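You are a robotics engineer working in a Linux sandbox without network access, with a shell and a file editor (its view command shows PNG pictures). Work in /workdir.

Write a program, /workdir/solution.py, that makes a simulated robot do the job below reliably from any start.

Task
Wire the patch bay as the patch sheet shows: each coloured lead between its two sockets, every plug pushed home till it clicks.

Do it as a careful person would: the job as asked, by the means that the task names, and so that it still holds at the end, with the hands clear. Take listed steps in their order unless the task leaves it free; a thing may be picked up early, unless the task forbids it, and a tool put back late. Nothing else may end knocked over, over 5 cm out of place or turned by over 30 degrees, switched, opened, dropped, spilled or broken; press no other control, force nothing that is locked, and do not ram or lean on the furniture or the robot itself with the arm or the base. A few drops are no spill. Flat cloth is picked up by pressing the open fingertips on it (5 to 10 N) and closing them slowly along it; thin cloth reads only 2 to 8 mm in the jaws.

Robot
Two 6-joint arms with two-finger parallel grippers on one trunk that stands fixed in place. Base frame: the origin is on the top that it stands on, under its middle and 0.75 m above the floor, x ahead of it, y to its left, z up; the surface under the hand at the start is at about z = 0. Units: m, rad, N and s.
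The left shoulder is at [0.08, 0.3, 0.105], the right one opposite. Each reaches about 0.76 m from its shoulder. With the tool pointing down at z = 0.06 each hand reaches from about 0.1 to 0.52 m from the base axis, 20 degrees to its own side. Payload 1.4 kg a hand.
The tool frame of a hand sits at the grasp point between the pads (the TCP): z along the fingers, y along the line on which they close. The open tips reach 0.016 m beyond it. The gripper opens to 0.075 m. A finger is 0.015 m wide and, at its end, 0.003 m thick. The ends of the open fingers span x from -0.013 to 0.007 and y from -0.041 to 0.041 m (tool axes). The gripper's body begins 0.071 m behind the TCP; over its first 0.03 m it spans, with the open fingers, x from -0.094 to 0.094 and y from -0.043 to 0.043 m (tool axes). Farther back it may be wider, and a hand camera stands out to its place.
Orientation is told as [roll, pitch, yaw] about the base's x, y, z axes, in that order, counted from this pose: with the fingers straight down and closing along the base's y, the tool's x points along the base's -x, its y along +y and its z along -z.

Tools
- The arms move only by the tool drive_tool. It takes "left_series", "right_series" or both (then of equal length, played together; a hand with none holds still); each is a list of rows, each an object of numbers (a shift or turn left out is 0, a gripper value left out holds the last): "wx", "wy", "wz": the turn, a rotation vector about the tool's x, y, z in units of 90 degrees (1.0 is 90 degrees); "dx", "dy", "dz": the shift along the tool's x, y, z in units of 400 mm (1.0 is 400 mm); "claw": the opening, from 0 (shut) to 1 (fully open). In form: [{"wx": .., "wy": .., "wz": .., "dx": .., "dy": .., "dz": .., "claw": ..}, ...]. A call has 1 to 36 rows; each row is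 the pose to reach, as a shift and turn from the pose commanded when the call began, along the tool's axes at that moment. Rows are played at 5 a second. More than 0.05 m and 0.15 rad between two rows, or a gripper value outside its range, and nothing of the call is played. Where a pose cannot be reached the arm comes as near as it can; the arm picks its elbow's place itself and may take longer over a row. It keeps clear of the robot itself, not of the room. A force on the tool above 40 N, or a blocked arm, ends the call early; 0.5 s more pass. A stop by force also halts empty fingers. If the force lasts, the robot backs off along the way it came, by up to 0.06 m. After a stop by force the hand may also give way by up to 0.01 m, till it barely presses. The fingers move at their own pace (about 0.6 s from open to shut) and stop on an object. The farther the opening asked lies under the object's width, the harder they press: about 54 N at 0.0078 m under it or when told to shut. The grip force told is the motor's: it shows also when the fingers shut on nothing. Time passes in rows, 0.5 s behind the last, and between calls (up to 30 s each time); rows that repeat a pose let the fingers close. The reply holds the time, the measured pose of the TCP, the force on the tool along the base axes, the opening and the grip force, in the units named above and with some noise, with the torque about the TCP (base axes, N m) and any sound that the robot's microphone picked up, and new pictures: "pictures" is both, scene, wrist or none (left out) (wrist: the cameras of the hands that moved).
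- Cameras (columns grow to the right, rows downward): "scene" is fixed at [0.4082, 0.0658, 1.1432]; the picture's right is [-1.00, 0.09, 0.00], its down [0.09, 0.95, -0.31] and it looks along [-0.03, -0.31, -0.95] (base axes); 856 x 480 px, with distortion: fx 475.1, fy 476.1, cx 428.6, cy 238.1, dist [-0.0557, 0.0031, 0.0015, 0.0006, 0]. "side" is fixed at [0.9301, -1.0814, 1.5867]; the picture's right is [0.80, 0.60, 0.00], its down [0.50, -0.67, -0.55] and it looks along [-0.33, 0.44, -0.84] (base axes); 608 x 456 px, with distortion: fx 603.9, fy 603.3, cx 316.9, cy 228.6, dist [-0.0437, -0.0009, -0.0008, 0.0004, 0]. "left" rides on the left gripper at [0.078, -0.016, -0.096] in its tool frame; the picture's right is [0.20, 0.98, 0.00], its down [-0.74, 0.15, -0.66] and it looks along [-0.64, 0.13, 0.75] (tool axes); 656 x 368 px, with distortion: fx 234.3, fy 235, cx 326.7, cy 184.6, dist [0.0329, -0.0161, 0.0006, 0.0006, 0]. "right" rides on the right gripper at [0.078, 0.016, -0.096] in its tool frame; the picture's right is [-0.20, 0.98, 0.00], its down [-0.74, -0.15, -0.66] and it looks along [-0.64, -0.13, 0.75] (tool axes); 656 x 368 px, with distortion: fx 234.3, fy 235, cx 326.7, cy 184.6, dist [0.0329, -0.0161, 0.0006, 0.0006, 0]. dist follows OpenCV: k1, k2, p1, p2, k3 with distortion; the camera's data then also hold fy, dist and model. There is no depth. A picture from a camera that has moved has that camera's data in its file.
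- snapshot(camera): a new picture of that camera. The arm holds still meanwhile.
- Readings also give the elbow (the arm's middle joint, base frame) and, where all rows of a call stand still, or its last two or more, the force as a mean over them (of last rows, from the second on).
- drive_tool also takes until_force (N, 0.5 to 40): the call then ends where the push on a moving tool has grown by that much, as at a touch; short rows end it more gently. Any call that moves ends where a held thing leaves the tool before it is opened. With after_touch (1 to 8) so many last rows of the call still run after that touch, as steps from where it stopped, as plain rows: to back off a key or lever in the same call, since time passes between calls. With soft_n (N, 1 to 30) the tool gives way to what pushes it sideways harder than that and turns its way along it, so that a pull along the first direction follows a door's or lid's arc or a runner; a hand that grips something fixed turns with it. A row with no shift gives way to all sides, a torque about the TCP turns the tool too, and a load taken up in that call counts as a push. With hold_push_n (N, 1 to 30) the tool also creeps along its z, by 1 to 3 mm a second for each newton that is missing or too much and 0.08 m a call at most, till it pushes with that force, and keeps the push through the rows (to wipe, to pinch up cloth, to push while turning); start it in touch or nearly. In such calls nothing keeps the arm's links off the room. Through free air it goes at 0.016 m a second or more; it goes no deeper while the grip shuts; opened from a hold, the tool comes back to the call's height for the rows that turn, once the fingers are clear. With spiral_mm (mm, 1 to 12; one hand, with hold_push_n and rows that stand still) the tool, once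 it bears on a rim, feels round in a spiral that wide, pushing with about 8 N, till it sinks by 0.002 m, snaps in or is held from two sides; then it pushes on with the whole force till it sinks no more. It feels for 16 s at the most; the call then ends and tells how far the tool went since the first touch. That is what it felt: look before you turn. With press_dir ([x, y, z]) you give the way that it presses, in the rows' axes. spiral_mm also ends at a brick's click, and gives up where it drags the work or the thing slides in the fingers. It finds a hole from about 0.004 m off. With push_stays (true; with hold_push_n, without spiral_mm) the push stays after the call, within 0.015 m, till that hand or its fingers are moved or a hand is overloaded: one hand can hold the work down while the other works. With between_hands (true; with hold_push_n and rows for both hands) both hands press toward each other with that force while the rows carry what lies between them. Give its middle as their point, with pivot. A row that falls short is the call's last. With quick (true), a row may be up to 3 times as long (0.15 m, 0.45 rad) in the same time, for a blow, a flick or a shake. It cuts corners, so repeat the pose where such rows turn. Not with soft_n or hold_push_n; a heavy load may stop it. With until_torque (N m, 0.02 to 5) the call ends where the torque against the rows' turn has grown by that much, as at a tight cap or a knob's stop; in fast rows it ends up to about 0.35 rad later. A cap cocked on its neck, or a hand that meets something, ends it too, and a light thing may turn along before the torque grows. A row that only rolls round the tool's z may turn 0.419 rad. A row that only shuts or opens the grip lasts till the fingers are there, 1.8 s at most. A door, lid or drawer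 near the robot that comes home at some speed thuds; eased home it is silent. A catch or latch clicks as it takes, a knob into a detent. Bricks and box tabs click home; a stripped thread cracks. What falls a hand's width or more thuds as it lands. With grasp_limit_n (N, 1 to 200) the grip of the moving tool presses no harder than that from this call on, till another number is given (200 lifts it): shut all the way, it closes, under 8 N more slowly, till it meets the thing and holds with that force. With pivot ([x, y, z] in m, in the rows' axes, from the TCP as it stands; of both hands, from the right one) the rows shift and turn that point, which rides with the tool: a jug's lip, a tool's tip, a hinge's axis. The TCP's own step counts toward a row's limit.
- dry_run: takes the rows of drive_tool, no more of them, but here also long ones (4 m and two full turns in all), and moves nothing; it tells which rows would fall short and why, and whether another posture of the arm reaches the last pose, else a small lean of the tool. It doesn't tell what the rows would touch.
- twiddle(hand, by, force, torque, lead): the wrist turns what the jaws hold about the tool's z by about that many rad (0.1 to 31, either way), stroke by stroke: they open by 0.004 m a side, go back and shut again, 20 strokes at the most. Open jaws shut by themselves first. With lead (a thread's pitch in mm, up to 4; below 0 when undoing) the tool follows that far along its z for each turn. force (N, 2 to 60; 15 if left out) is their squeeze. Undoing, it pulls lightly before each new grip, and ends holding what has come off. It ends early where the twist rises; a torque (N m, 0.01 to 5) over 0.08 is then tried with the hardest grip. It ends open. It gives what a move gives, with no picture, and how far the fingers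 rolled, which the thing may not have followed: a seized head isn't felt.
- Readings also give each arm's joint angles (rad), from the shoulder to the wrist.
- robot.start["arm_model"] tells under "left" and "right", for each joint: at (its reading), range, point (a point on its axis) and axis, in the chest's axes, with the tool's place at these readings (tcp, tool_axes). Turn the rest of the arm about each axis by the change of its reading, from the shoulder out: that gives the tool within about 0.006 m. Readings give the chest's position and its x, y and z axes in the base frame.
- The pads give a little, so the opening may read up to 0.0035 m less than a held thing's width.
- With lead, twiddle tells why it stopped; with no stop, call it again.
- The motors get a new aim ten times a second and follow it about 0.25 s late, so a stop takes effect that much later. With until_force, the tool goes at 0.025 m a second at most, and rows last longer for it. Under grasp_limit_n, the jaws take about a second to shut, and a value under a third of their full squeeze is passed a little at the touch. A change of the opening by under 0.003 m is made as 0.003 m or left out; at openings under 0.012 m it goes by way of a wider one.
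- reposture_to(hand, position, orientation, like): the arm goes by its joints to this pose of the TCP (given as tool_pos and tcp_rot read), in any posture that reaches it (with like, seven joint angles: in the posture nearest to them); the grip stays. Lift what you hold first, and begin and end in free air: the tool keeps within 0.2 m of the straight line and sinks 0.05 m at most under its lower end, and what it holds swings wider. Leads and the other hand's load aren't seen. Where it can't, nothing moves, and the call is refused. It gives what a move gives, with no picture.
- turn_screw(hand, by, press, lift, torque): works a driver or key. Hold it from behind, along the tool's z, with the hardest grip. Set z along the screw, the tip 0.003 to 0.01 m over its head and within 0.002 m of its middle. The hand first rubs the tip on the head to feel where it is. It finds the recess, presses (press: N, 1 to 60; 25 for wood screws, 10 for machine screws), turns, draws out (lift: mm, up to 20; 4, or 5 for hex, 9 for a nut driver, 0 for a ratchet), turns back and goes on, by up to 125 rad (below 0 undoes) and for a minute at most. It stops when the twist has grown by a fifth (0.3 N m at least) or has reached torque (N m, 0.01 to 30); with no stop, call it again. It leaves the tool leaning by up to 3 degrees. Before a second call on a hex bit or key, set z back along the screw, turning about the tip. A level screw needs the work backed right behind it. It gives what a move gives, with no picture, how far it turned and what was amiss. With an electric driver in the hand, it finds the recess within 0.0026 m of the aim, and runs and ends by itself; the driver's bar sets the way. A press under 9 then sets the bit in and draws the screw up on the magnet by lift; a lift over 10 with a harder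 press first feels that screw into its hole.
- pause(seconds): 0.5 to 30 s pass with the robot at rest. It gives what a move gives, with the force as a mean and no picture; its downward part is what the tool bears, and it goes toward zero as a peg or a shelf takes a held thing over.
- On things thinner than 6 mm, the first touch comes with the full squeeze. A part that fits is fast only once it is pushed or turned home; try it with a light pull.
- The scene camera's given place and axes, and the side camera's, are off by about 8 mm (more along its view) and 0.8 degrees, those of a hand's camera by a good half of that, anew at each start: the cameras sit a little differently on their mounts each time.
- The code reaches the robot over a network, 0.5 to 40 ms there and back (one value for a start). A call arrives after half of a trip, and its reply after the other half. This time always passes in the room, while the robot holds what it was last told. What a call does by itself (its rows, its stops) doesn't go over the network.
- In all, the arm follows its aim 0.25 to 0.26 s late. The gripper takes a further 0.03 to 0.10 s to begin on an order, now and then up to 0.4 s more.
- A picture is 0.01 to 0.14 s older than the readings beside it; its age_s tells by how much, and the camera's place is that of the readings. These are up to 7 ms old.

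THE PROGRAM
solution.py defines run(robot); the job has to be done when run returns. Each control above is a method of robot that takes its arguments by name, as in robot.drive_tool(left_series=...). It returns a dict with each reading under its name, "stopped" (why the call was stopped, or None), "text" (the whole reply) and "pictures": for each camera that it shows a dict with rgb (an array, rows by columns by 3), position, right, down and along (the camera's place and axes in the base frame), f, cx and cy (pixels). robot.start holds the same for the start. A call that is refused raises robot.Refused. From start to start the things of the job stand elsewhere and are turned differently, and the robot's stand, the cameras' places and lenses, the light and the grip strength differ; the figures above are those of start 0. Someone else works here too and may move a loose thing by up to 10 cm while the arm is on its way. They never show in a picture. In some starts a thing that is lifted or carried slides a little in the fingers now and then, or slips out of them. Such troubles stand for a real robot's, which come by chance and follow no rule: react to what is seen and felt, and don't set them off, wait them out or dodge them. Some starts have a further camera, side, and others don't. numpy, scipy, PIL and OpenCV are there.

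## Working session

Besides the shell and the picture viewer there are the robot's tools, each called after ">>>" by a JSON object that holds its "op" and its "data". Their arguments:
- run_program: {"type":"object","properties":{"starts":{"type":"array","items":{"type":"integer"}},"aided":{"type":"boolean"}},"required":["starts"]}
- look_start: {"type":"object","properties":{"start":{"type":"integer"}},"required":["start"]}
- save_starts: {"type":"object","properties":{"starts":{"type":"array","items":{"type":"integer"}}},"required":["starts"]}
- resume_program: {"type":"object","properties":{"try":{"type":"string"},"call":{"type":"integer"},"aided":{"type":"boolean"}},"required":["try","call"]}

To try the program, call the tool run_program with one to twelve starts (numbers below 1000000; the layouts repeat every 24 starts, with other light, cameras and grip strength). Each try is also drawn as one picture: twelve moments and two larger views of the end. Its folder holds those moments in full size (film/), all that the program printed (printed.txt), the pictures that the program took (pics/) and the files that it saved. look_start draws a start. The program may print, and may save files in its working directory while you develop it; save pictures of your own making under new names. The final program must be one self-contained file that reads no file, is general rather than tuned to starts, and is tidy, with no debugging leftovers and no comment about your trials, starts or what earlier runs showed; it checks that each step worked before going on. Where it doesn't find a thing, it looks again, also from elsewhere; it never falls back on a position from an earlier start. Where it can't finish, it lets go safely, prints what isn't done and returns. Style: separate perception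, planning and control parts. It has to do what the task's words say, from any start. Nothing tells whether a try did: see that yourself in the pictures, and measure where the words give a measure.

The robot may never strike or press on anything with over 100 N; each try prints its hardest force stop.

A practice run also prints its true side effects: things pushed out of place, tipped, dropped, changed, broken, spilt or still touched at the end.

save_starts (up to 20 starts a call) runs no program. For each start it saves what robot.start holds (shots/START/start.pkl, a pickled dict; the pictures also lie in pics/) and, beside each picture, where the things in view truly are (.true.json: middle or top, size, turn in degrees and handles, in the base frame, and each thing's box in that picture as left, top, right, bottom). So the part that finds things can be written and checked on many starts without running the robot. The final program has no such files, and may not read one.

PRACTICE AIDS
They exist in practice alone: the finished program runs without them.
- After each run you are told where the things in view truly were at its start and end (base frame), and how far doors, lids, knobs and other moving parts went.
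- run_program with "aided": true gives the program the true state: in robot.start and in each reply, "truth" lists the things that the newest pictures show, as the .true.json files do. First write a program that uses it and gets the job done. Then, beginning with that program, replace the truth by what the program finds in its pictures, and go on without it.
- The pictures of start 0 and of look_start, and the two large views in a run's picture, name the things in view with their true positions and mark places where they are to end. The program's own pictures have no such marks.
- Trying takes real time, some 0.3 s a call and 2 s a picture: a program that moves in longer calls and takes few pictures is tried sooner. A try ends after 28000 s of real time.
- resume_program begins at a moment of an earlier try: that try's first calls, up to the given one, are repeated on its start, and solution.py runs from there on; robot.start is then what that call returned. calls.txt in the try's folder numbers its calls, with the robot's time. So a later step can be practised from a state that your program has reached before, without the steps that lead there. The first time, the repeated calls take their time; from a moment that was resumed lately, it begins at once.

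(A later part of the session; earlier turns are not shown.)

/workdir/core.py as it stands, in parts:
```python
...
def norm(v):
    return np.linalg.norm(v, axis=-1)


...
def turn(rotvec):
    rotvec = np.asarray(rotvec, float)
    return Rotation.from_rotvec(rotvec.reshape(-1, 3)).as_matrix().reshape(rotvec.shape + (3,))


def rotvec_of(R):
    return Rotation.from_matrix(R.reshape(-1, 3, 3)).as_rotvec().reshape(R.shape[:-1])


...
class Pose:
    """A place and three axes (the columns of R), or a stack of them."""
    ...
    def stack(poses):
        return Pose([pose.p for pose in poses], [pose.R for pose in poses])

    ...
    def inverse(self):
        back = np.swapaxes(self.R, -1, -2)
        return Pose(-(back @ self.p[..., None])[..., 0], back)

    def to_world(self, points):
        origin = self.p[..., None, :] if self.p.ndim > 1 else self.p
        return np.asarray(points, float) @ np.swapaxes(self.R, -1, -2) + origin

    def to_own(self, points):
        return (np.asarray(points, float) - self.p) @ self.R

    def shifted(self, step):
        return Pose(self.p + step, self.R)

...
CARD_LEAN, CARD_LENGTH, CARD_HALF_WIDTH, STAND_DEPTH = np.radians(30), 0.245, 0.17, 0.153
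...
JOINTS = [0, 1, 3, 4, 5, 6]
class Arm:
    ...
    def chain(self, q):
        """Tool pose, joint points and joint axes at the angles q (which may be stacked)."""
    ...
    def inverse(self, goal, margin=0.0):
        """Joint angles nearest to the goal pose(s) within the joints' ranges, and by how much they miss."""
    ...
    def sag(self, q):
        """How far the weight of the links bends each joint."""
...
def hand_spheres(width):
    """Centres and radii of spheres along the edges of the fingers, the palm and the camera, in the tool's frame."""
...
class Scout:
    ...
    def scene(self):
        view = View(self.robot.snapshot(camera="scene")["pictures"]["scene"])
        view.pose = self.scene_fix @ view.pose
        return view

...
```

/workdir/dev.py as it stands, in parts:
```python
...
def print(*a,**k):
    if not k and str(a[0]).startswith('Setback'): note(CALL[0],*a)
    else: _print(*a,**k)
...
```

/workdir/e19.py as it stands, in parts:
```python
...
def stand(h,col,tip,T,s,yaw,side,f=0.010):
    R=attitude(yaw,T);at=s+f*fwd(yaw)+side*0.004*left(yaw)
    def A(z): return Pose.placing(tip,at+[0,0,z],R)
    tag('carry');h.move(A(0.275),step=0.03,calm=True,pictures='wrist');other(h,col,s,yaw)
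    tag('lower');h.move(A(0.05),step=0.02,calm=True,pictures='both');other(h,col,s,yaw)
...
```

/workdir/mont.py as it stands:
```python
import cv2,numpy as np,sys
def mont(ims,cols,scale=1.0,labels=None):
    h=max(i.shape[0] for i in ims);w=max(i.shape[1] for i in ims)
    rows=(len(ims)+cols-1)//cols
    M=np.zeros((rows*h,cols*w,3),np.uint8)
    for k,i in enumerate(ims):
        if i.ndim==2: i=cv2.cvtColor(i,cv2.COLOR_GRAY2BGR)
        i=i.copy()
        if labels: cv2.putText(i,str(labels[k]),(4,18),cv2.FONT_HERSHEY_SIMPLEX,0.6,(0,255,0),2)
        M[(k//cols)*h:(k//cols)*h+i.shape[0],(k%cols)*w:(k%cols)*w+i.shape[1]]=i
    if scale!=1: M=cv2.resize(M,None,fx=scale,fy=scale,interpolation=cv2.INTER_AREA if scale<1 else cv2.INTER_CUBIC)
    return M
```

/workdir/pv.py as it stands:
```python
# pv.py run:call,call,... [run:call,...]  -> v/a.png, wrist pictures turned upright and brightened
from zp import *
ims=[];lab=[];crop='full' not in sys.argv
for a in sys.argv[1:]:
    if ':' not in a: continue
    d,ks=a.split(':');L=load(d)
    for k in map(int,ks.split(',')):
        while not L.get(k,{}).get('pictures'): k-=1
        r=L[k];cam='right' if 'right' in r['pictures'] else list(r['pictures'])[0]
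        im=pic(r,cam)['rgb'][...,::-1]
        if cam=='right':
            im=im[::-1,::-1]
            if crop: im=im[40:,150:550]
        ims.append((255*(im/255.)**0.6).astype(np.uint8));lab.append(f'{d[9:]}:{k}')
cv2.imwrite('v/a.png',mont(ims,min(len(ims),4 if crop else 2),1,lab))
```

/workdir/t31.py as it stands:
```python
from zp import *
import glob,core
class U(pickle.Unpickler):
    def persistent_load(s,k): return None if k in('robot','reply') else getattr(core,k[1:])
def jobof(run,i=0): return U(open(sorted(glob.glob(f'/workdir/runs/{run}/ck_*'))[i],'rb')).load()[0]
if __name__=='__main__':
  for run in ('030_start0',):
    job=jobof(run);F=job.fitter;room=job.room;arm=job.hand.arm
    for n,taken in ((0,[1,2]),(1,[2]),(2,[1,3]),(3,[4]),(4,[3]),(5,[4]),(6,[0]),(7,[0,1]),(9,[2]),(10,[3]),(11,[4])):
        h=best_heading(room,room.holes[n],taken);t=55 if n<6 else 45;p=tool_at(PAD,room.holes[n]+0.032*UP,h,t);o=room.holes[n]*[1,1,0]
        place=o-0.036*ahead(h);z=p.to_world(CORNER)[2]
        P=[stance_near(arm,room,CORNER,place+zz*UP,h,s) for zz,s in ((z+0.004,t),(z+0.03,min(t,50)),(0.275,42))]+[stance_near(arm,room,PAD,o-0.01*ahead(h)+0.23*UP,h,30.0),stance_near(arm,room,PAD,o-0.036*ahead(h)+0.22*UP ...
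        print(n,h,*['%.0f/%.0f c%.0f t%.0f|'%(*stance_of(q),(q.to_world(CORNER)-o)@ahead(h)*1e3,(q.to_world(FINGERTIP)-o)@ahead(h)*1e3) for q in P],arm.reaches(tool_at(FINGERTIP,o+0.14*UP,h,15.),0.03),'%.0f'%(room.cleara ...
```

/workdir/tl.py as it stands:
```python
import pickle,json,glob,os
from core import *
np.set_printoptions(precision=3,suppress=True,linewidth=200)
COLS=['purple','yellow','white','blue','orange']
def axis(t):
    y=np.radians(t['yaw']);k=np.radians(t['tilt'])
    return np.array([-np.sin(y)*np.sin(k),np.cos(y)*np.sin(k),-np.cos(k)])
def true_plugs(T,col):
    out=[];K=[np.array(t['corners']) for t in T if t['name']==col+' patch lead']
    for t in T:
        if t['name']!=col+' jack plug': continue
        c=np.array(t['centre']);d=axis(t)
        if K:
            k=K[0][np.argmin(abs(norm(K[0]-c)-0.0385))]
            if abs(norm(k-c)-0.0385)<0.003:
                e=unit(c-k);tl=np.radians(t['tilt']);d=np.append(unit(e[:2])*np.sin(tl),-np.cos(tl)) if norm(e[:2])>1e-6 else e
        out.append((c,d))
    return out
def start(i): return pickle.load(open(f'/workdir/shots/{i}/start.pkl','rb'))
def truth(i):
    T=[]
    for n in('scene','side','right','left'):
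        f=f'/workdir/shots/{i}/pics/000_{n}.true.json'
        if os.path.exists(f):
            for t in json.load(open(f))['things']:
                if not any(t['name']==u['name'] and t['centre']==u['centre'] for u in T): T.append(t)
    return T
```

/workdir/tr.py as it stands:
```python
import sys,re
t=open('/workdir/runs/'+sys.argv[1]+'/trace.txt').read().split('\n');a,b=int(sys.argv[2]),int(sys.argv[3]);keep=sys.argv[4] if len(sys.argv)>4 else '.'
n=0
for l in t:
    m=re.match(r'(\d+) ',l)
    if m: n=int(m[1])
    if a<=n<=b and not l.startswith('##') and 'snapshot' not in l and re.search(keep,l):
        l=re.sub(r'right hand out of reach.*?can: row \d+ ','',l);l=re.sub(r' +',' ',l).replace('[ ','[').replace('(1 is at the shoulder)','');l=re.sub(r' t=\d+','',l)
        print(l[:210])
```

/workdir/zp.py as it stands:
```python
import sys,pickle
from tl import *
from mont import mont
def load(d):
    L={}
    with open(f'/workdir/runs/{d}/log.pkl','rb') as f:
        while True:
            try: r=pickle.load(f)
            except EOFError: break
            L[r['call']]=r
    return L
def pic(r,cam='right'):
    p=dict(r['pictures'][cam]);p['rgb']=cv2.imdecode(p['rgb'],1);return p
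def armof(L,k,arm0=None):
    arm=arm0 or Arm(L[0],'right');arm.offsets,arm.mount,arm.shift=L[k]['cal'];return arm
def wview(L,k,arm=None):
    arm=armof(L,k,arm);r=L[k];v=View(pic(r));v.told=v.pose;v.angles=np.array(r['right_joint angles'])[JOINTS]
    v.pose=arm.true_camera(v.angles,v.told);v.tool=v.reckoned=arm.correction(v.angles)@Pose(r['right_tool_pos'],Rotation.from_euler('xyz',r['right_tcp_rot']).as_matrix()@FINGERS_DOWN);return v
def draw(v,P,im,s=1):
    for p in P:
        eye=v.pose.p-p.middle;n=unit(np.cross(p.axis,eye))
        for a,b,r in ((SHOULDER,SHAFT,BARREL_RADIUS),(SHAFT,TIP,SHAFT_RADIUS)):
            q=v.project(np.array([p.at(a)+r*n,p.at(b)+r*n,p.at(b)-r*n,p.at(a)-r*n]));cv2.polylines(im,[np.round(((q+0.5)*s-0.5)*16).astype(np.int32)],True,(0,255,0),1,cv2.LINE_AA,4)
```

View /workdir/v/a.png

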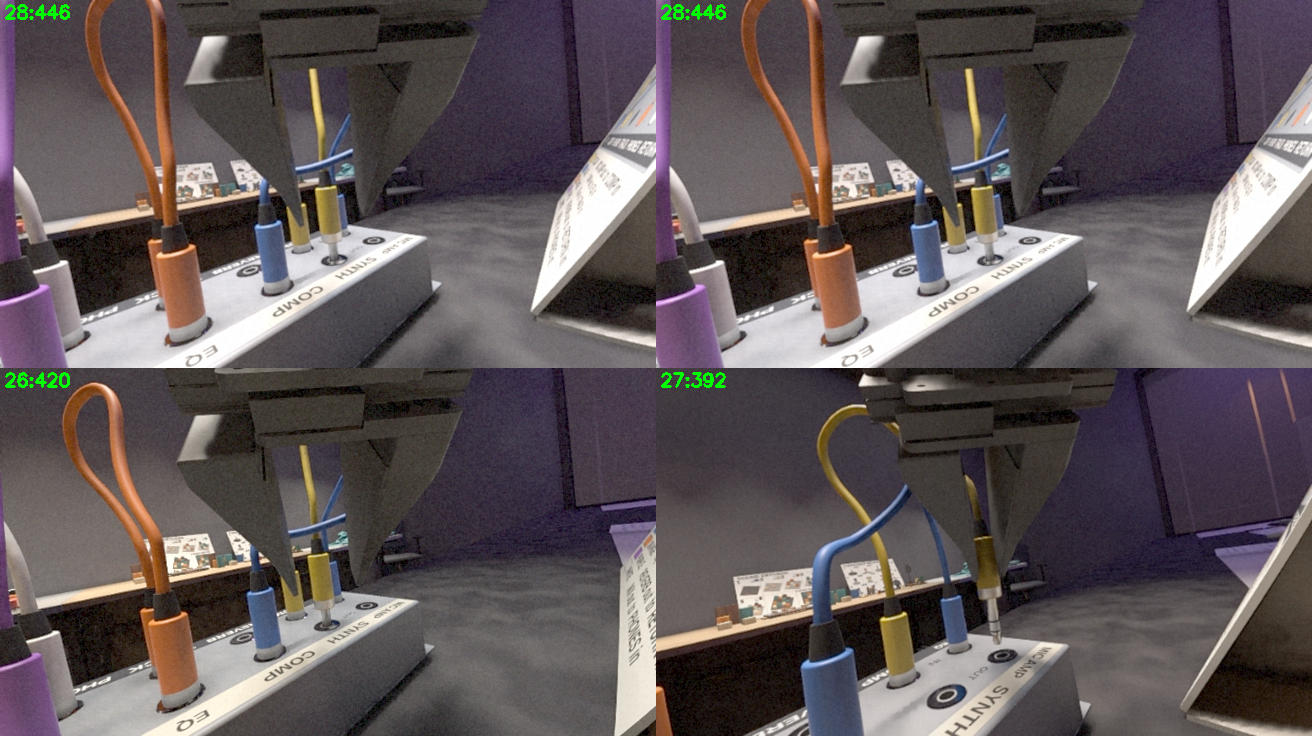

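```bash
cd /workdir && python3 tr.py 039_start28 414 438 '^\d' | cut -c1-110; python3 pv.py 039_start28:416,422,424,430,434,436 039_start27:360,364
```

```text
414 press.withdraw p=[216 -247 151] -20/33/0 e=[0 0 -0] w=24.8 
415 finish.leave p=[207 -244 229] -0/30/-0 e=[0 -1 -0] w=24.8 
416 p=[207 -244 229] -0/30/-0 e=[0 -1 -0] w=24.8 
417 shift.come_behind p=[242 -375 222] -38/40/0 e=[1 -1 2] w=31.7 
418 unplug.take_upright p=[250 -380 90] -38/29/-0 e=[2 -0 4] w=31.7 
419 unplug.take_upright p=[273 -400 83] -40/52/2 e=[0 -1 3] w=31.7 
420 unplug.take_upright p=[273 -401 82] -40/52/2 e=[0 -1 2] w=12.5 
421 unplug.draw_out p=[272 -401 110] -40/52/2 e=[-1 -1 -2] w=12.5 
422 shift.finish p=[274 -314 113] -26/51/-1 e=[-1 -1 -1] w=12.5 
423 seat.align p=[275 -314 106] -26/51/-1 e=[-1 -1 -1] w=12.5 
424 seat.align p=[275 -314 103] -27/53/1 e=[-1 -1 -0] w=12.5 
425 seat.align p=[276 -314 104] -27/54/1 e=[-1 -1 0] w=12.5 
426 seat.push_in p=[274 -314 91] -26/53/0 e=[2 -1 3] w=12.5 
427 seat.push_in p=[274 -314 86] -26/53/0 e=[4 -1 9] w=12.5 
428 seat.push_in p=[274 -313 80] -26/53/0 e=[11 1 16] w=12.5 
429 finish.seat p=[274 -314 81] -26/53/0 e=[1 -0 1] w=12.5 
430 finish.seat p=[274 -313 81] -26/53/1 e=[1 0 2] w=24.4 
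431 finish.withdraw p=[218 -285 152] -25/33/-0 e=[0 -0 0] w=24.4 
432 finish.press p=[272 -312 143] -26/15/-0 e=[1 -1 -1] w=28.4 
433 press.take_boot p=[277 -318 111] -26/17/-0 e=[5 -6 6] w=24.8 
434 press.take_boot p=[273 -312 104] -26/17/-1 e=[5 -9 5] w=24.8 
435 press.take_boot p=[271 -309 104] -26/17/-2 e=[4 -9 3] w=24.8 
436 press.take_boot p=[272 -309 105] -26/17/-2 e=[4 -10 4] w=6.6 
437 press.bear_down p=[271 -311 104] -26/17/-2 e=[9 -3 12] w=6.6 
438 press.bear_down p=[271 -311 102] -26/17/-2 e=[22 -5 21] w=6.6 
```

View /workdir/v/a.png

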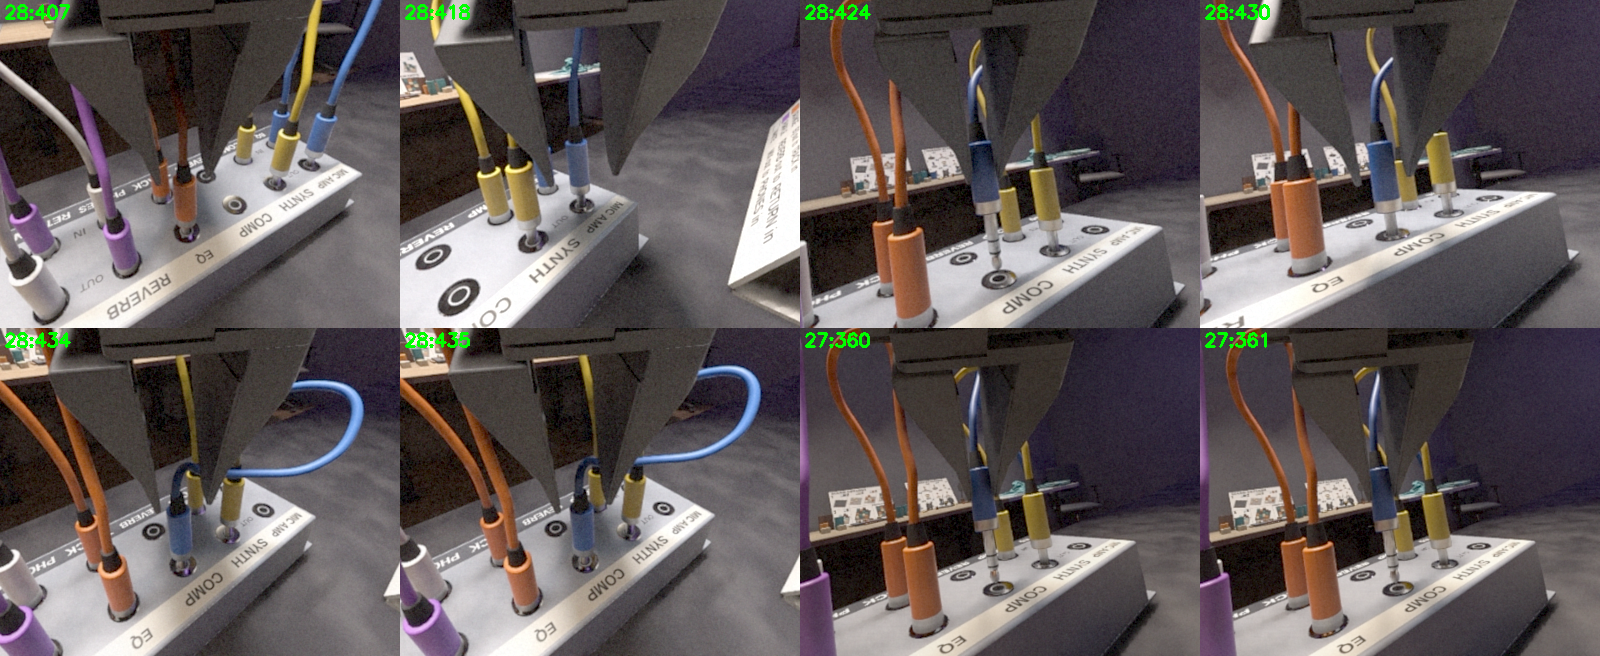

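```bash
cd /workdir && grep -n "CHECKPOINT\|^##" runs/039_start25/trace.txt | cut -c1-130 | head -50; python3 tr.py 039_start25 150 330 'grasp G|< pinch|< stand_up|< drag|< swivel|hanging|< take ' | cut -c1-110 | head -50
```

```text
16:CHECKPOINT 0 call 11
105:## bbl 101
107:CHECKPOINT 1 call 62
193:## bye 178
195:CHECKPOINT 2 call 112
286:## bor 259
288:CHECKPOINT 3 call 164
572:## 314 Setback: the white lead would not stand on the bay
575:## bwh 593
577:CHECKPOINT 4 call 317
819:## 441 Setback: the white lead would not stand on the bay
822:## bwh 888
824:CHECKPOINT 5 call 444
1010:## 535 Setback: the white lead would not stand on the bay
1013:## bwh 1138
1015:CHECKPOINT 6 call 538
1042:## 552 pinch the right upper arm leant on something, up to 46 N | hardest press of 
1046:## 553 pinch the right upper arm leant on something, up to 47 N | hardest press of 
1077:## 569 pinch the right upper arm leant on something, up to 43 N | hardest press of 
1079:## 570 pinch the right upper arm leant on something, up to 56 N | hardest press of 
1083:## 571 pinch the right upper arm leant on something, up to 45 N | hardest press of 
1097:## 579 pinch the right upper arm leant on something, up to 45 N | hardest press of 
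1101:## 580 pinch the right upper arm leant on something, up to 47 N | hardest press of 
1115:## 587 pinch the right upper arm leant on something, up to 43 N | hardest press of 
1117:## 588 pinch the right upper arm leant on something, up to 51 N | hardest press of 
1133:## 595 pinch the right upper arm leant on something, up to 45 N | hardest press of 
1135:## 596 pinch the right upper arm leant on something, up to 47 N | hardest press of 
1139:## 597 pinch the right upper arm leant on something, up to 43 N | hardest press of 
1266:## bpu 1324
1268:CHECKPOINT 7 call 671
1288:## ppu 1347
1290:CHECKPOINT 8 call 686
1333:## sor 1387
1335:CHECKPOINT 9 call 715
1339:## 717 take_upright hardest press of base, trunk or arm so far: 55 N | stopped in row 8 : 
1343:## 719 take_upright row 2 (row 2: the arm would meet the robot's body; short by 0.011 m an
1347:## 722 back_off row 1 (row 1: the arm would meet the robot's body; short by 0.004 m an
1350:## 723 take_upright row 1 (row 1: the arm would meet the robot's body; short by 0.006 m an
1357:## 728 back_off row 2 (row 2: the arm would meet the robot's body; short by 0.003 m an
1359:## 728 Setback: the blue plug could not be taken out of its socket
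1362:## 730 back_off row 1 (row 1: the arm would meet the robot's body; short by 0.005 m an
1364:## 731 leave row 1 (row 1: the arm would meet the robot's body; short by 0.028 m an
1365:## sbl 1412
1367:CHECKPOINT 10 call 732
1369:## 733 come_behind row 1 (row 1: the arm would meet the robot's body; short by 0.038 m an
1372:## 734 take_upright row 1 (row 1: the arm would meet the robot's body; short by 0.014 m an
1375:## 735 take_upright row 1 (row 1: the arm would meet the robot's body; short by 0.009 m an
1381:## 739 draw_out hardest press of base, trunk or arm so far: 55 N | stopped in row 2 : 
1383:## 740 Setback: the blue plug would not come out
1387:## sbl 1428
 grasp G([159 -162 7] -0.015 0.0 -15/-10)
 grasp G([158 -162 7] -0.015 0.0 -15/-10)
 < pinch P([11.0 -0.0 12.6] [0.98 -0. 0.17] 0.00)
 < drag True
 < swivel P([8.0 0.0 20.1] [0.83 0. 0.56] 0.00)
 < stand_up P([11.2 0.4 17.4] [0.83 0. 0.56] 0.90)
 hanging 1 T:[154 -161 370]/1 [109 -102 262]/4 [86 81 102]
 < take (P([11.2 0.4 17.4] [0.83 0. 0.56] 0.90), 1)
 grasp G([129 -150 7] -0.015 0.007 52/-34)
 grasp G([129 -148 7] -0.015 0.007 56/-34)
 < pinch P([8.1 -0.0 20.1] [0.83 -0. 0.56] 0.00)
 < stand_up P([11.2 -0.1 17.8] [0.83 -0. 0.56] 0.94)
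 hanging 0 T:[157 -122 317]/36 [127 -144 370]/3 [34 -7 81]
 < take (P([11.2 -0.1 17.8] [0.83 -0. 0.56] 0.94), -1)
 grasp G([154 -119 7] -0.06 0.0 50/-34)
 grasp G([152 -118 7] -0.06 0.0 51/-34)
 < pinch P([43.3 0.0 44.7] [0.82 0. 0.57] 0.00)
 < drag True
 grasp G([145 -55 7] -0.015 0.0 -41/-34)
 < pinch None
 grasp G([198 -101 7] -0.085 0.0 -42/-10)
 < pinch None
 grasp G([151 -88 7] -0.015 0.0 36/-10)
 grasp G([152 -89 7] -0.015 0.0 36/-34)
 < pinch P([3.5 -0.0 17.4] [0.82 -0. 0.58] 0.00)
 < stand_up P([5.3 0.0 18.0] [0.8 0. 0.59] 0.92)
 hanging 0 T:[176 -92 308]/36 [143 -107 367]/2 [33 -10 86]
 < take (P([5.3 0.0 18.0] [0.8 0. 0.59] 0.92), -1)
 grasp G([154 -87 7] -0.015 0.0 37/-34)
 grasp G([153 -92 7] -0.015 0.0 37/-34)
```

```bash
cd /workdir && python3 - <<'EOF'
from zp import *
L=load('039_start25')
prev=None
for k in sorted(L):
    r=L[k]
    if 'right_joint angles' not in r: continue
    q=np.array(r['right_joint angles'])
    if prev is not None and (abs(q-prev).max()>1.6) or k in (548,550,552,570,717): print(k,r['tag'][-30:],q.round(2),np.round(r['right_elbow'],2),np.round(r['right_tool_pos'],3))
    prev=q
print(L[552]['text'][-400:])
EOF
grep "sheet corner" runs/039_start25/trace.txt | cut -c1-80; python3 tr.py 039_start25 164 215 '^\d|held|find_st|standing|< land' | cut -c1-200 | sed -n 18,50p
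```

```text
123 bring.take [1.34 0.41 0.   0.36 1.35 1.78 0.16] [ 0.09 -0.18  0.35] [0.188 0.114 0.404]
177 bring.take.stand_up [ 1.86 -0.54  0.    2.52  1.3   2.57  1.82] [ 0.09 -0.41  0.33] [ 0.139 -0.154  0.091]
178 bring.take [ 1.14 -0.55  0.    1.19  1.48  1.76  0.14] [ 0.01 -0.41  0.33] [ 0.151 -0.165  0.4  ]
234 bring.lay_down [ 1.86 -0.74  0.    2.14  1.48  2.57  1.35] [ 0.1  -0.45  0.3 ] [ 0.14  -0.157  0.204]
245 bring.take.stand_up [ 2.02 -0.52  0.    2.51  1.27  2.58  1.8 ] [ 0.11 -0.4   0.33] [ 0.113 -0.137  0.092]
246 bring.take [ 1.35 -0.52  0.    1.17  1.49  1.8   0.16] [ 0.04 -0.41  0.33] [ 0.125 -0.146  0.4  ]
540 bring.take.find_lead [-0.86  0.56  0.    1.09  1.42  1.61 -0.55] [ 0.16 -0.42  0.33] [ 0.29  -0.615  0.128]
550 bring.take.find_lead [-0.92  0.62  0.    1.03  1.42  1.62 -0.6 ] [ 0.17 -0.44  0.32] [ 0.28  -0.639  0.117]
552 bring.take.pinch [-0.89  0.58  0.    1.2   1.46  1.72 -0.38] [ 0.16 -0.43  0.33] [ 0.25  -0.602  0.104]
570 bring.take.pinch [-0.91  0.62  0.    0.92  1.44  1.66 -0.5 ] [ 0.17 -0.44  0.32] [ 0.286 -0.651  0.144]
626 bring.set_in.land [ 0.68 -0.26  0.    1.05  1.48  2.22  0.52] [ 0.02 -0.33  0.36] [ 0.29  -0.221  0.403]
717 shift.unplug.take_upright [-0.34 -0.65  0.    2.22  0.43  1.7   0.25] [-0.07 -0.25  0.32] [ 0.345 -0.412  0.238]
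n about the tool's z of: [2.443, -1.745]
the right upper arm leant on something, up to 46 N
chest position: [-0.0002, 0.0, 0.105]
chest axes: [[1.0, 0.0, 0.0001], [0.0, 1.0, -0.0001], [-0.0001, 0.0001, 1.0]]
hardest press of base, trunk or arm so far: 46 N
stops so far: 1
stopped in row 3 (right hand): the arm was blocked (upper arm on something outside); the commanded pose is now the measured one
bay [289.7 -292.2 45.0] sheet corner [188 -371 -0] {'yellow': (0, 7), 'orange': 
181 set_in.land p=[272 -273 110] -44/56/0 e=[-1 1 -1] w=12.6 
 held th=53 [10.9 0.2 17.5] 0.93 tip [271.3 -271.3 57.3] lean 3.5 err [-0.1 -2.4 -0.3] tip [0.8 -3.9 -0.2] 3deg n 3 fix [0.4 0.7 0.8] T:[270 -267 96]/1 [323 -227 83]/4
 standing_plugs white [321 -228 83]/3 1.19 err [-1.6 -1.3 -0.0] tip [1.1 -1.4 -0.1] 4deg; T:[270 -267 96]/1 [323 -227 83]/4
 < find_standing P([321.4 -228.3 83.0] [0.03 0.05 -1. ] 1.19)
 < land (P([10.9 0.2 17.5] [0.8 -0.01 0.6 ] 0.93), P([321.4 -228.3 83.0] [0.03 0.05 -1. ] 1.19))
182 seat.align p=[275 -274 107] -44/53/-0 e=[1 0 -0] w=12.6 
 held th=51 [11.9 0.9 16.5] 0.98 tip [271.6 -270.3 53.5] lean 2.5 err [-0.7 -0.6 0.0] tip [-1.8 -0.9 -0.0] 2deg n 3 fix [0.2 0.7 0.8] T:[272 -268 92]/3 [323 -230 83]/10
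183 seat.align p=[274 -276 101] -46/51/2 e=[1 1 -1] w=12.6 
 held th=51 [12.1 1.1 16.0] 0.98 tip [270.1 -269.8 48.4] lean 0.7 err [-1.4 0.4 -0.1] tip [-3.3 2.5 -0.2] 4deg n 4 fix [-0.1 1.1 0.8] T:[271 -270 87]/5 [323 -234 83]/15
184 seat.align p=[275 -278 102] -45/51/2 e=[1 0 -1] w=12.6 
 held th=52 [12.2 1.0 16.0] 0.97 tip [271.0 -271.4 48.8] lean 0.3 err [-1.0 -0.6 0.3] tip [1.4 -2.8 0.2] 5deg n 3 fix [0.3 0.6 0.6] T:[272 -271 87]/5 [324 -235 82]/16
185 seat.push_in p=[274 -278 93] -46/51/2 e=[4 0 3] w=12.6 
186 seat.push_in p=[274 -277 89] -46/51/2 e=[5 1 5] w=12.6 
187 seat.push_in p=[273 -277 88] -46/51/3 e=[8 1 14] w=12.6 
188 seat.push_in p=[273 -276 87] -46/51/3 e=[12 1 19] w=12.6 
189 seat.push_in p=[274 -276 85] -45/51/2 e=[13 1 18] w=12.6 
190 seat.push_in p=[272 -275 79] -44/50/2 e=[14 2 17] w=12.6 
191 set_in.seat p=[273 -276 81] -44/50/2 e=[1 -1 1] w=12.6 
192 set_in.seat p=[272 -274 80] -45/50/2 e=[0 0 1] w=24.6 
193 set_in.back_off p=[249 -257 86] -45/50/1 e=[-2 -1 -1] w=24.6 
194 take_free.take_upright p=[299 -211 101] -48/51/5 e=[-2 -1 -1] w=31.6 
 standing_plugs white [315 -234 82]/15 1.15 err [-2.8 -0.1 0.2] tip [11.3 -2.3 -0.3] 21deg; T:[271 -269 66]/1 [318 -234 82]/18
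 < find_standing P([315.2 -234.1 82.2] [0.18 0.19 -0.96] 1.15)
195 take_free.take_upright p=[291 -217 102] -63/49/24 e=[-1 -0 1] w=31.6 
 standing_plugs white [314 -233 82]/15 1.18 err [-4.3 1.2 0.2] tip [10.2 -2.0 -0.3] 22deg; T:[271 -269 66]/1 [318 -234 82]/18
 < find_standing P([313.7 -232.8 82.2] [0.2 0.17 -0.97] 1.18)
196 take_free.take_upright p=[314 -237 93] -63/51/25 e=[-0 -0 0] w=31.6 
197 take_free.take_upright p=[313 -238 93] -63/51/24 e=[-1 -0 -0] w=0.0 
198 take_free.take_upright p=[313 -237 93] -63/51/24 e=[-1 -0 -0] w=32.0 
199 take_upright.back_off p=[293 -218 98] -63/51/24 e=[-1 -0 -3] w=32.0 
200 unplug.take_upright p=[251 -250 85] -45/52/1 e=[1 1 -1] w=32.0 
201 unplug.take_upright p=[272 -271 78] -45/53/1 e=[-1 3 -1] w=32.0 
202 unplug.take_upright p=[271 -272 77] -44/53/1 e=[-1 1 -1] w=12.6 
```

```bash
cd /workdir && python3 pv.py 039_start25:181,194,195,200 && python3 - <<'EOF'
import cv2,glob,numpy as np
a=cv2.imread('v/a.png');F=sorted(glob.glob('runs/039_start25/film/*'))
b=cv2.imread(F[-1]);print(b.shape,F[-1])
c=cv2.imread(sorted(glob.glob('runs/039_start25/pics/*scene.png'))[1]);c=(255*(c/255.)**0.7).astype(np.uint8)
h=480;b=cv2.resize(b,None,fx=h/b.shape[0],fy=h/b.shape[0]);r=np.hstack([b,c]);w=max(r.shape[1],a.shape[1])
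pad=lambda x:np.pad(x,((0,0),(0,w-x.shape[1]),(0,0)))
cv2.imwrite('v/a.png',np.vstack([pad(a),pad(r)]))
from zp import *
L=load('039_start25')
print([ (t['centre'],t['yaw'],t.get('size')) for k in L for t in L[k].get('truth',[]) if 'sheet' in t['name']][::60])
EOF
```

```text
(400, 640, 3) runs/039_start25/film/11_1445s.png
[([0.099, -0.533, 0.107], 86.0, [0.34, 0.153, 0.213]), ([0.169, -0.543, 0.134], 80.0, [0.34, 0.153, 0.213]), ([0.154, -0.544, 0.134], 86.0, [0.34, 0.153, 0.213])]
```

View /workdir/v/a.png

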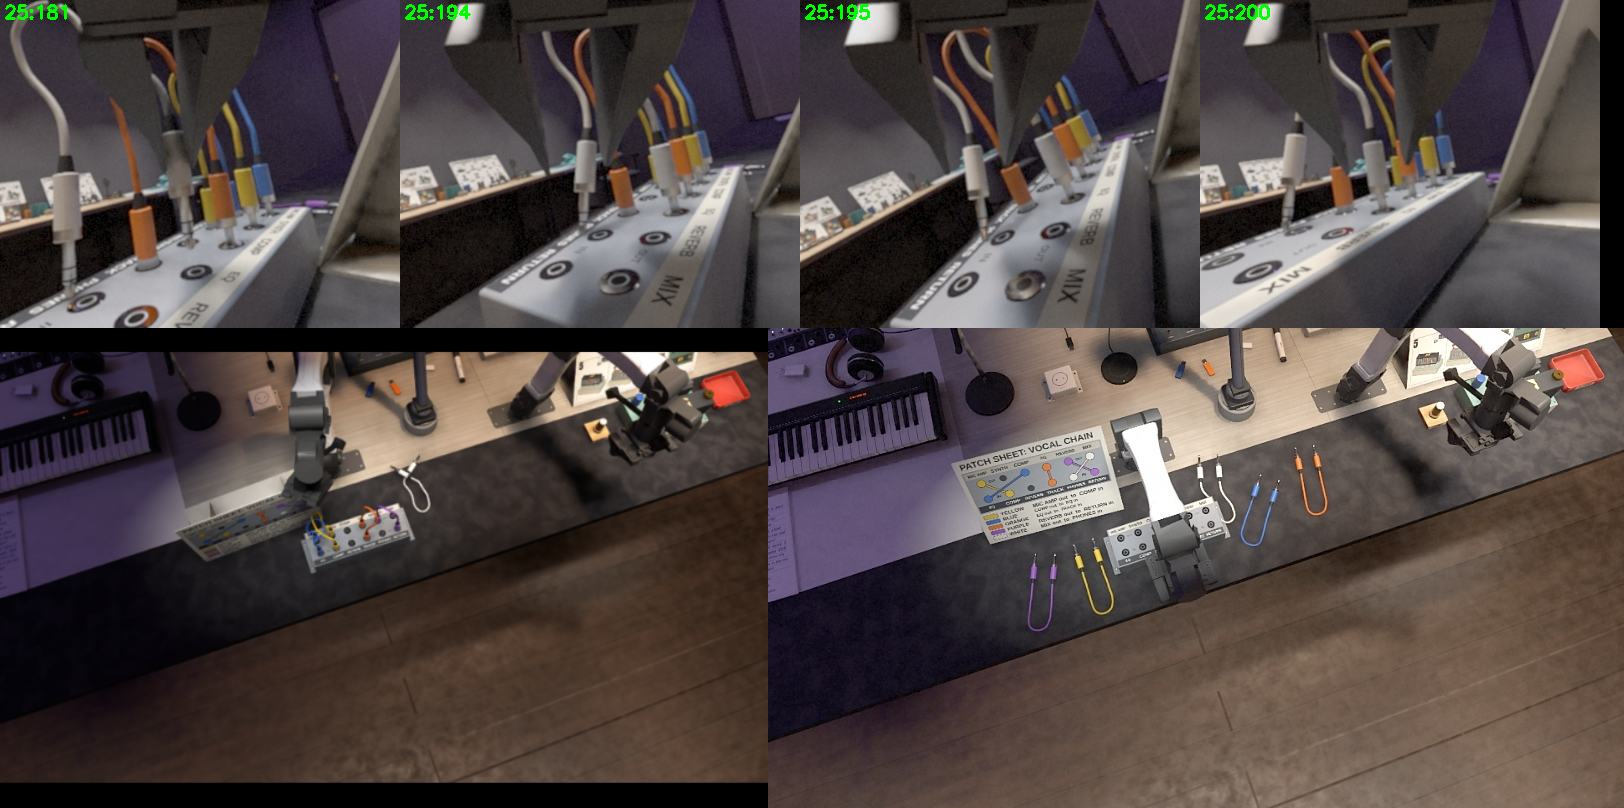

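```bash
cd /workdir && cat > t40.py <<'EOF'
from t31 import *
import os
def stand_gap(stand,points):
    own=stand.to_own(points)
    beyond=np.stack([own[...,0]*np.cos(CARD_LEAN)+own[...,2]*np.sin(CARD_LEAN),-own[...,0]-STAND_DEPTH,abs(own[...,1])-CARD_HALF_WIDTH,own[...,2]-CARD_LENGTH*np.cos(CARD_LEAN)],-1)
    return norm(np.maximum(beyond,0))+np.minimum(beyond.max(axis=-1),0)
for d in sorted(glob.glob('runs/'+sys.argv[1])):
    run=d[5:]
    try: job=jobof(run)
    except Exception as e: continue
    arm=job.hand.arm;L=load(run);K=[k for k in sorted(L) if 'right_joint angles' in L[k]]
    q=np.array([np.array(L[k]['right_joint angles'])[JOINTS] for k in K]);_,P,_=arm.chain(q)
    s=np.linspace(0,1,14)[:,None]
    up=stand_gap(job.room.stand,P[:,1,None]+s*(P[:,2]-P[:,1])[:,None]);fo=stand_gap(job.room.stand,P[:,2,None]+s*(P[:,3]-P[:,2])[:,None])
    S=[(k,t['centre'],t['yaw']) for k in K for t in L[k].get('truth',[]) if 'sheet' in t['name']]
    mv=[(a[0],b[0],round(norm(np.subtract(a[1],b[1]))*1e3)) for a,b in zip(S,S[1:]) if norm(np.subtract(a[1],b[1]))>0.0015]
    i=up.min(1).argmin()
    print(run,'up %.0f at %d s=%.1f'%(up.min()*1e3,K[i],up[i].argmin()/13),q[i,:2].round(2),'fore %.0f'%(fo.min()*1e3),S[0][1:] if S else '',mv[:3])
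    if len(sys.argv)>2:
        print(P[0].round(3))
        for j,k in enumerate(K):
            if up[j,3:].min()<0.04 and k<int(sys.argv[2]): print(k,L[k]['tag'][-20:],q[j,:2].round(2),(up[j,::2]*1e3).round())
EOF
python3 t40.py '039_start25' 260; python3 t40.py '03[4679]_*' | sort -k3 -n | head -16
```

```text
039_start25 up -14 at 624 s=0.3 [-1.32  0.86] fore 70 ([0.099, -0.533, 0.107], 86.0) [(65, 66, 7), (66, 67, 2), (70, 540, 51)]
[[ 0.06  -0.3    0.064]
 [ 0.08  -0.3    0.105]
 [ 0.197 -0.299  0.341]
 [ 0.449 -0.297  0.359]
 [ 0.486 -0.297  0.284]
 [ 0.446 -0.297  0.25 ]]
66 bring.take.pinch [-0.57  0.56] [ 54.  44.  39.  58.  93. 137. 183.]
67 bring.take.pinch [-0.54  0.71] [ 55.  42.  39.  63.  98. 140. 185.]
68 bring.take.pinch [-0.53  0.77] [ 55.  42.  39.  65. 100. 141. 185.]
69 bring.take.pinch [-0.52  0.77] [ 55.  42.  40.  65. 100. 141. 185.]
83 ring.set_in.back_off [ 0.58 -0.8 ] [ 76.  59.  42.  41.  57.  87. 121.]
125 bring.set_in.land [ 0.65 -0.55] [ 77.  63.  50.  38.  48.  80. 117.]
126 bring.set_in.land [ 0.6  -0.64] [ 76.  62.  47.  38.  49.  81. 118.]
127 ng.set_in.seat.align [ 0.59 -0.64] [ 76.  62.  47.  39.  50.  82. 119.]
129 ng.set_in.seat.align [ 0.56 -0.66] [ 76.  61.  47.  40.  52.  83. 120.]
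130 .set_in.seat.push_in [ 0.56 -0.66] [ 76.  61.  47.  40.  52.  83. 120.]
131 .set_in.seat.push_in [ 0.57 -0.65] [ 76.  61.  47.  40.  51.  83. 120.]
132 .set_in.seat.push_in [ 0.57 -0.66] [ 76.  61.  47.  40.  51.  83. 120.]
133 .set_in.seat.push_in [ 0.57 -0.66] [ 76.  61.  47.  40.  51.  83. 120.]
134 .set_in.seat.push_in [ 0.57 -0.66] [ 76.  61.  47.  39.  51.  83. 119.]
135 bring.set_in.seat [ 0.58 -0.66] [ 76.  61.  47.  39.  51.  82. 119.]
136 bring.set_in.seat [ 0.58 -0.66] [ 76.  61.  47.  39.  51.  82. 119.]
137 ring.set_in.back_off [ 0.79 -0.58] [ 79.  62.  46.  31.  40.  74. 111.]
177 bring.take.stand_up [ 1.86 -0.54] [ 83.  63.  44.  24.  42.  84. 126.]
178 bring.take [ 1.14 -0.55] [ 83.  63.  43.  24.  32.  67. 103.]
183 ng.set_in.seat.align [ 0.74 -0.47] [ 78.  65.  52.  40.  49.  81. 118.]
184 ng.set_in.seat.align [ 0.72 -0.47] [ 78.  65.  52.  40.  49.  81. 118.]
185 .set_in.seat.push_in [ 0.72 -0.47] [ 78.  65.  52.  40.  49.  81. 118.]
186 .set_in.seat.push_in [ 0.72 -0.47] [ 78.  65.  52.  40.  49.  81. 118.]
187 .set_in.seat.push_in [ 0.73 -0.48] [ 78.  65.  52.  39.  48.  80. 118.]
188 .set_in.seat.push_in [ 0.74 -0.47] [ 78.  65.  52.  39.  48.  80. 118.]
189 .set_in.seat.push_in [ 0.73 -0.47] [ 78.  65.  52.  40.  49.  81. 118.]
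190 .set_in.seat.push_in [ 0.73 -0.46] [ 78.  65.  53.  40.  49.  81. 118.]
234 bring.lay_down [ 1.86 -0.74] [ 83.  57.  31.   6.  28.  64. 101.]
245 bring.take.stand_up [ 2.02 -0.52] [ 82.  64.  46.  30.  49.  92. 135.]
246 bring.take [ 1.35 -0.52] [ 84.  64.  44.  24.  34.  70. 108.]
255 bring.lay_down [ 2.   -0.73] [ 82.  58.  34.  13.  37.  74. 113.]
039_start25 up -14 at 624 s=0.3 [-1.32  0.86] fore 70 ([0.099, -0.533, 0.107], 86.0) [(65, 66, 7), (66, 67, 2), (70, 540, 51)]
036_start18 up 0 at 177 s=0.5 [ 1.62 -0.79] fore 83 ([0.074, -0.547, 0.107], 79.0) [(72, 75, 9)]
039_start40 up 7 at 233 s=0.4 [-1.25  0.73] fore 80 ([0.1, -0.555, 0.107], 87.0) [(74, 222, 18), (223, 224, 4), (224, 225, 2)]
037_start5 up 10 at 264 s=0.2 [-1.4   0.66] fore 64 ([0.055, -0.529, 0.107], 83.0) [(68, 69, 4), (77, 78, 4), (78, 258, 12)]
039_start26 up 13 at 276 s=0.3 [-1.35  0.68] fore 73 ([0.07, -0.555, 0.107], 85.0) []
034_start10 up 14 at 298 s=0.5 [ 0.82 -0.85] fore 74 ([0.042, -0.567, 0.107], 80.0) []
039_start31 up 14 at 382 s=0.6 [ 0.87 -0.78] fore 74 ([0.042, -0.555, 0.107], 83.0) [(78, 512, 19)]
039_start41 up 14 at 241 s=0.4 [-1.21  0.72] fore 85 ([0.094, -0.56, 0.107], 86.0) []
034_start8 up 15 at 249 s=0.3 [-1.14  0.55] fore 86 ([0.102, -0.546, 0.107], 89.0) [(80, 245, 6), (248, 249, 10)]
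034_start5 up 17 at 154 s=0.5 [ 0.6  -0.67] fore 66 ([0.055, -0.529, 0.107], 83.0) [(81, 82, 3), (83, 84, 4)]
036_start21 up 18 at 89 s=0.6 [ 0.56 -0.78] fore 74 ([0.052, -0.531, 0.107], 87.0) [(71, 72, 3), (76, 236, 11), (237, 238, 2)]
039_start30 up 18 at 322 s=0.7 [ 0.85 -0.84] fore 73 ([0.047, -0.565, 0.107], 89.0) []
039_start33 up 19 at 242 s=0.5 [-1.23  0.77] fore 99 ([0.075, -0.59, 0.107], 75.0) []
039_start27 up 21 at 23 s=0.6 [ 1.48 -0.78] fore 80 ([0.088, -0.586, 0.107], 76.0) [(233, 234, 13)]
039_start28 up 21 at 236 s=0.7 [ 1.47 -0.85] fore 75 ([0.096, -0.593, 0.107], 95.0) [(2, 302, 22)]
036_start22 up 25 at 245 s=0.5 [-1.22  0.55] fore 94 ([0.114, -0.569, 0.107], 86.0) [(244, 245, 11)]
```

```bash
cd /workdir && cat > t41.py <<'EOF'
from t31 import *
def stand_gap(stand,points):
    own=stand.to_own(points)
    beyond=np.stack([own[...,0]*np.cos(CARD_LEAN)+own[...,2]*np.sin(CARD_LEAN),-own[...,0]-STAND_DEPTH,abs(own[...,1])-CARD_HALF_WIDTH,own[...,2]-CARD_LENGTH*np.cos(CARD_LEAN)],-1)
    return norm(np.maximum(beyond,0))+np.minimum(beyond.max(axis=-1),0)
def true_stand(t):
    R=turn([0,0,np.radians(t['yaw']-90)]);return Pose(np.array(t['centre'])*[1,1,0]+R@[0.0765,0,0],R)
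if __name__=='__main__':
  for d in sorted(glob.glob('runs/'+sys.argv[1])):
    run=d[5:]
    try: job=jobof(run)
    except Exception as e: continue
    arm=job.hand.arm;L=load(run);K=[k for k in sorted(L) if 'right_joint angles' in L[k]]
    S=[(k,t) for k in K for t in L[k].get('truth',[]) if 'sheet' in t['name']]
    if not S: continue
    T=true_stand(S[0][1]);e=T.inverse()@job.room.stand;out=[]
    for (a,ta),(b,tb) in zip(S,S[1:]):
        m=np.subtract(tb['centre'],ta['centre'])
        if norm(m)<0.0015: continue
        ks=[k for k in K if a<=k<=b];T=true_stand(ta)
        q=np.array([np.array(L[k]['right_joint angles'])[JOINTS] for k in ks]);q=q+arm.offsets+arm.sag(q)
        qq=np.concatenate([np.linspace(x,y,5) for x,y in zip(q,q[1:])]);tool,P,_=arm.chain(qq);s=np.linspace(0,1,14)[:,None]
        up=stand_gap(T,P[:,1,None]+s*(P[:,2]-P[:,1])[:,None]);c,r=hand_spheres(0.03);hg=stand_gap(T,tool.shifted(arm.shift).to_world(c))-r
        i=up.min(1).argmin()
        out.append(f"{a}-{b} {(m[:2]*1e3).round().astype(int)} up {up.min()*1e3:.0f}@{ks[i//5+1]},s{up[i].argmin()/13:.1f},q{qq[i,0]:.1f} hand {hg.min()*1e3:.0f}")
    print(run[1:].replace('start',''),'err',(e.p[:2]*1e3).round().astype(int),'%.0f'%np.degrees(rotvec_of(e.R)[2]),' | '.join(out[:3]))
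EOF
python3 t41.py '03[679]_*'
```

```text
36_11 err [-2 11] 0 
36_12 err [-4 -1] -1 
36_13 err [0 7] -0 
36_15 err [-1  1] 0 
36_16 err [-2 -2] -0 
36_17 err [ 7 -6] 2 
36_18 err [3 3] 1 72-75 [-6 -7] up 22@75,s0.4,q-1.3 hand 16
36_20 err [0 4] 0 
36_21 err [ 3 -5] 1 71-72 [-1 -3] up 44@72,s0.1,q-0.7 hand 110 | 76-236 [ 6 -9] up 6@171,s0.6,q0.6 hand 34 | 237-238 [-1 -2] up 47@238,s0.2,q-0.7 hand 150
36_22 err [-8  3] 2 244-245 [-9 -7] up 19@245,s0.5,q-1.2 hand 14
36_23 err [ 5 -2] 1 96-310 [  7 -20] up 26@208,s0.5,q1.6 hand 20
37_14 err [-3 -4] -0 
37_5 err [2 0] 2 68-69 [ 1 -4] up 44@69,s0.2,q-0.6 hand 77 | 77-78 [-2 -3] up 35@78,s0.2,q-1.1 hand 12 | 78-258 [ -5 -11] up 19@92,s0.5,q0.5 hand 13
39_25 err [ 4 -2] 1 65-66 [ 4 -6] up 35@66,s0.2,q-0.6 hand 118 | 66-67 [ 1 -2] up 37@67,s0.3,q-0.5 hand 95 | 70-540 [49 -3] up 2@333,s0.5,q1.8 hand 6
39_26 err [-3  4] -1 
39_27 err [6 0] 4 233-234 [ -4 -12] up 25@234,s0.5,q-1.2 hand 24
39_28 err [-1  4] -1 2-302 [ 20 -10] up 20@236,s0.7,q1.5 hand 16
39_30 err [11  2] 2 
39_31 err [ 0 -2] 1 78-512 [ 10 -16] up 8@382,s0.6,q0.9 hand 14
39_33 err [2 1] 0 
39_35 err [3 6] -1 
39_40 err [-7  2] -2 74-222 [ 15 -10] up 11@180,s0.5,q1.6 hand 6 | 223-224 [-1 -4] up 31@224,s0.4,q-0.8 hand 94 | 224-225 [ 0 -2] up 33@225,s0.4,q-0.8 hand 81
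39_41 err [2 1] 1 
39_43 err [1 7] 0 
39_47 err [ 5 -4] 1 
```

```bash
cd /workdir && python3 tr.py 039_start25 203 246 '^\d|standing_pl' | sed 's/err.*T:/T:/' | cut -c1-105 | grep -v "push_in\|align"; python3 pv.py 039_start25:166,176,207,222,225,240,245,246
```

```text
203 unplug.draw_out p=[270 -273 107] -44/53/0 e=[-1 -1 -1] w=12.6 
204 bring.set_in p=[272 -271 382] 6/52/-0 e=[-1 1 -2] w=12.8 
205 set_in.land p=[300 -273 382] -3/51/-1 e=[-4 -1 -2] w=12.8 
206 set_in.land p=[275 -259 128] -44/51/-0 e=[-3 1 -1] w=12.6 
207 set_in.land p=[270 -271 106] -44/52/0 e=[-2 1 -1] w=12.6 
 standing_plugs white [325 -229 84]/4 1.17 T:[270 -268 95]/2 [328 -229 84]/4
211 set_in.seat p=[271 -273 105] -43/50/-1 e=[-1 -0 -3] w=12.6 
220 set_in.seat p=[272 -272 77] -42/51/-1 e=[1 -1 1] w=12.6 
221 set_in.seat p=[272 -271 76] -42/51/-1 e=[0 0 0] w=24.8 
222 set_in.back_off p=[251 -253 81] -42/51/-2 e=[-0 -0 -3] w=24.8 
223 take_free.take_upright p=[302 -210 101] -49/53/6 e=[-3 0 -2] w=31.7 
 standing_plugs white [317 -231 83]/17 1.13 T:[271 -269 66]/1 [321 -233 82]/17
224 take_free.take_upright p=[292 -213 101] -63/53/25 e=[-0 0 -1] w=31.7 
 standing_plugs white [315 -230 83]/18 1.13 T:[271 -269 66]/1 [321 -233 82]/17
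225 take_free.take_upright p=[313 -234 93] -63/54/25 e=[-1 0 -1] w=31.7 
226 take_free.take_upright p=[313 -234 93] -62/54/25 e=[-1 0 -1] w=0.0 
227 take_free.take_upright p=[313 -233 93] -62/54/25 e=[-1 1 -1] w=32.0 
228 take_upright.back_off p=[294 -216 101] -62/54/24 e=[0 -1 -1] w=32.0 
229 unplug.take_upright p=[250 -252 84] -43/52/-1 e=[-1 0 -2] w=32.0 
230 unplug.take_upright p=[272 -275 79] -45/52/1 e=[-1 -0 1] w=32.0 
231 unplug.take_upright p=[272 -275 79] -45/52/1 e=[-1 -0 1] w=12.8 
232 unplug.draw_out p=[271 -275 107] -44/52/0 e=[-1 0 -3] w=12.8 
233 bring.set_in p=[272 -273 382] 6/52/0 e=[-2 -1 -4] w=12.8 
234 bring.lay_down p=[161 -170 191] 25/56/-0 e=[-0 0 -3] w=12.8 
235 bring.lay_down p=[162 -159 10] 40/-34/0 e=[-0 -1 -0] w=12.8 
236 lay_down.let_go p=[161 -159 10] 39/-34/-0 e=[-1 -1 -0] w=28.8 
237 lay_down.let_go p=[161 -160 67] 39/-33/-0 e=[-1 -2 -3] w=28.8 
239 take.find_lead p=[183 -135 105] 15/1/0 e=[-1 0 -0] w=75.0 
240 take.find_lead p=[183 -135 105] 15/1/-0 e=[-1 -0 -0] w=75.0 
241 take.pinch p=[129 -151 67] 52/-34/0 e=[-0 -1 -0] w=28.3 
242 take.pinch p=[128 -150 30] 53/-34/0 e=[-1 -0 1] w=28.3 
243 take.pinch p=[129 -148 9] 55/-34/0 e=[-1 0 4] w=28.2 
244 take.pinch p=[128 -148 9] 55/-34/1 e=[-2 -0 4] w=12.8 
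245 take.stand_up p=[136 -153 81] 20/55/-0 e=[-1 -1 -2] w=12.6 
246 bring.take p=[135 -151 387] 65/56/-0 e=[-1 -2 -2] w=12.6 the right upper arm leant on something, up t
```

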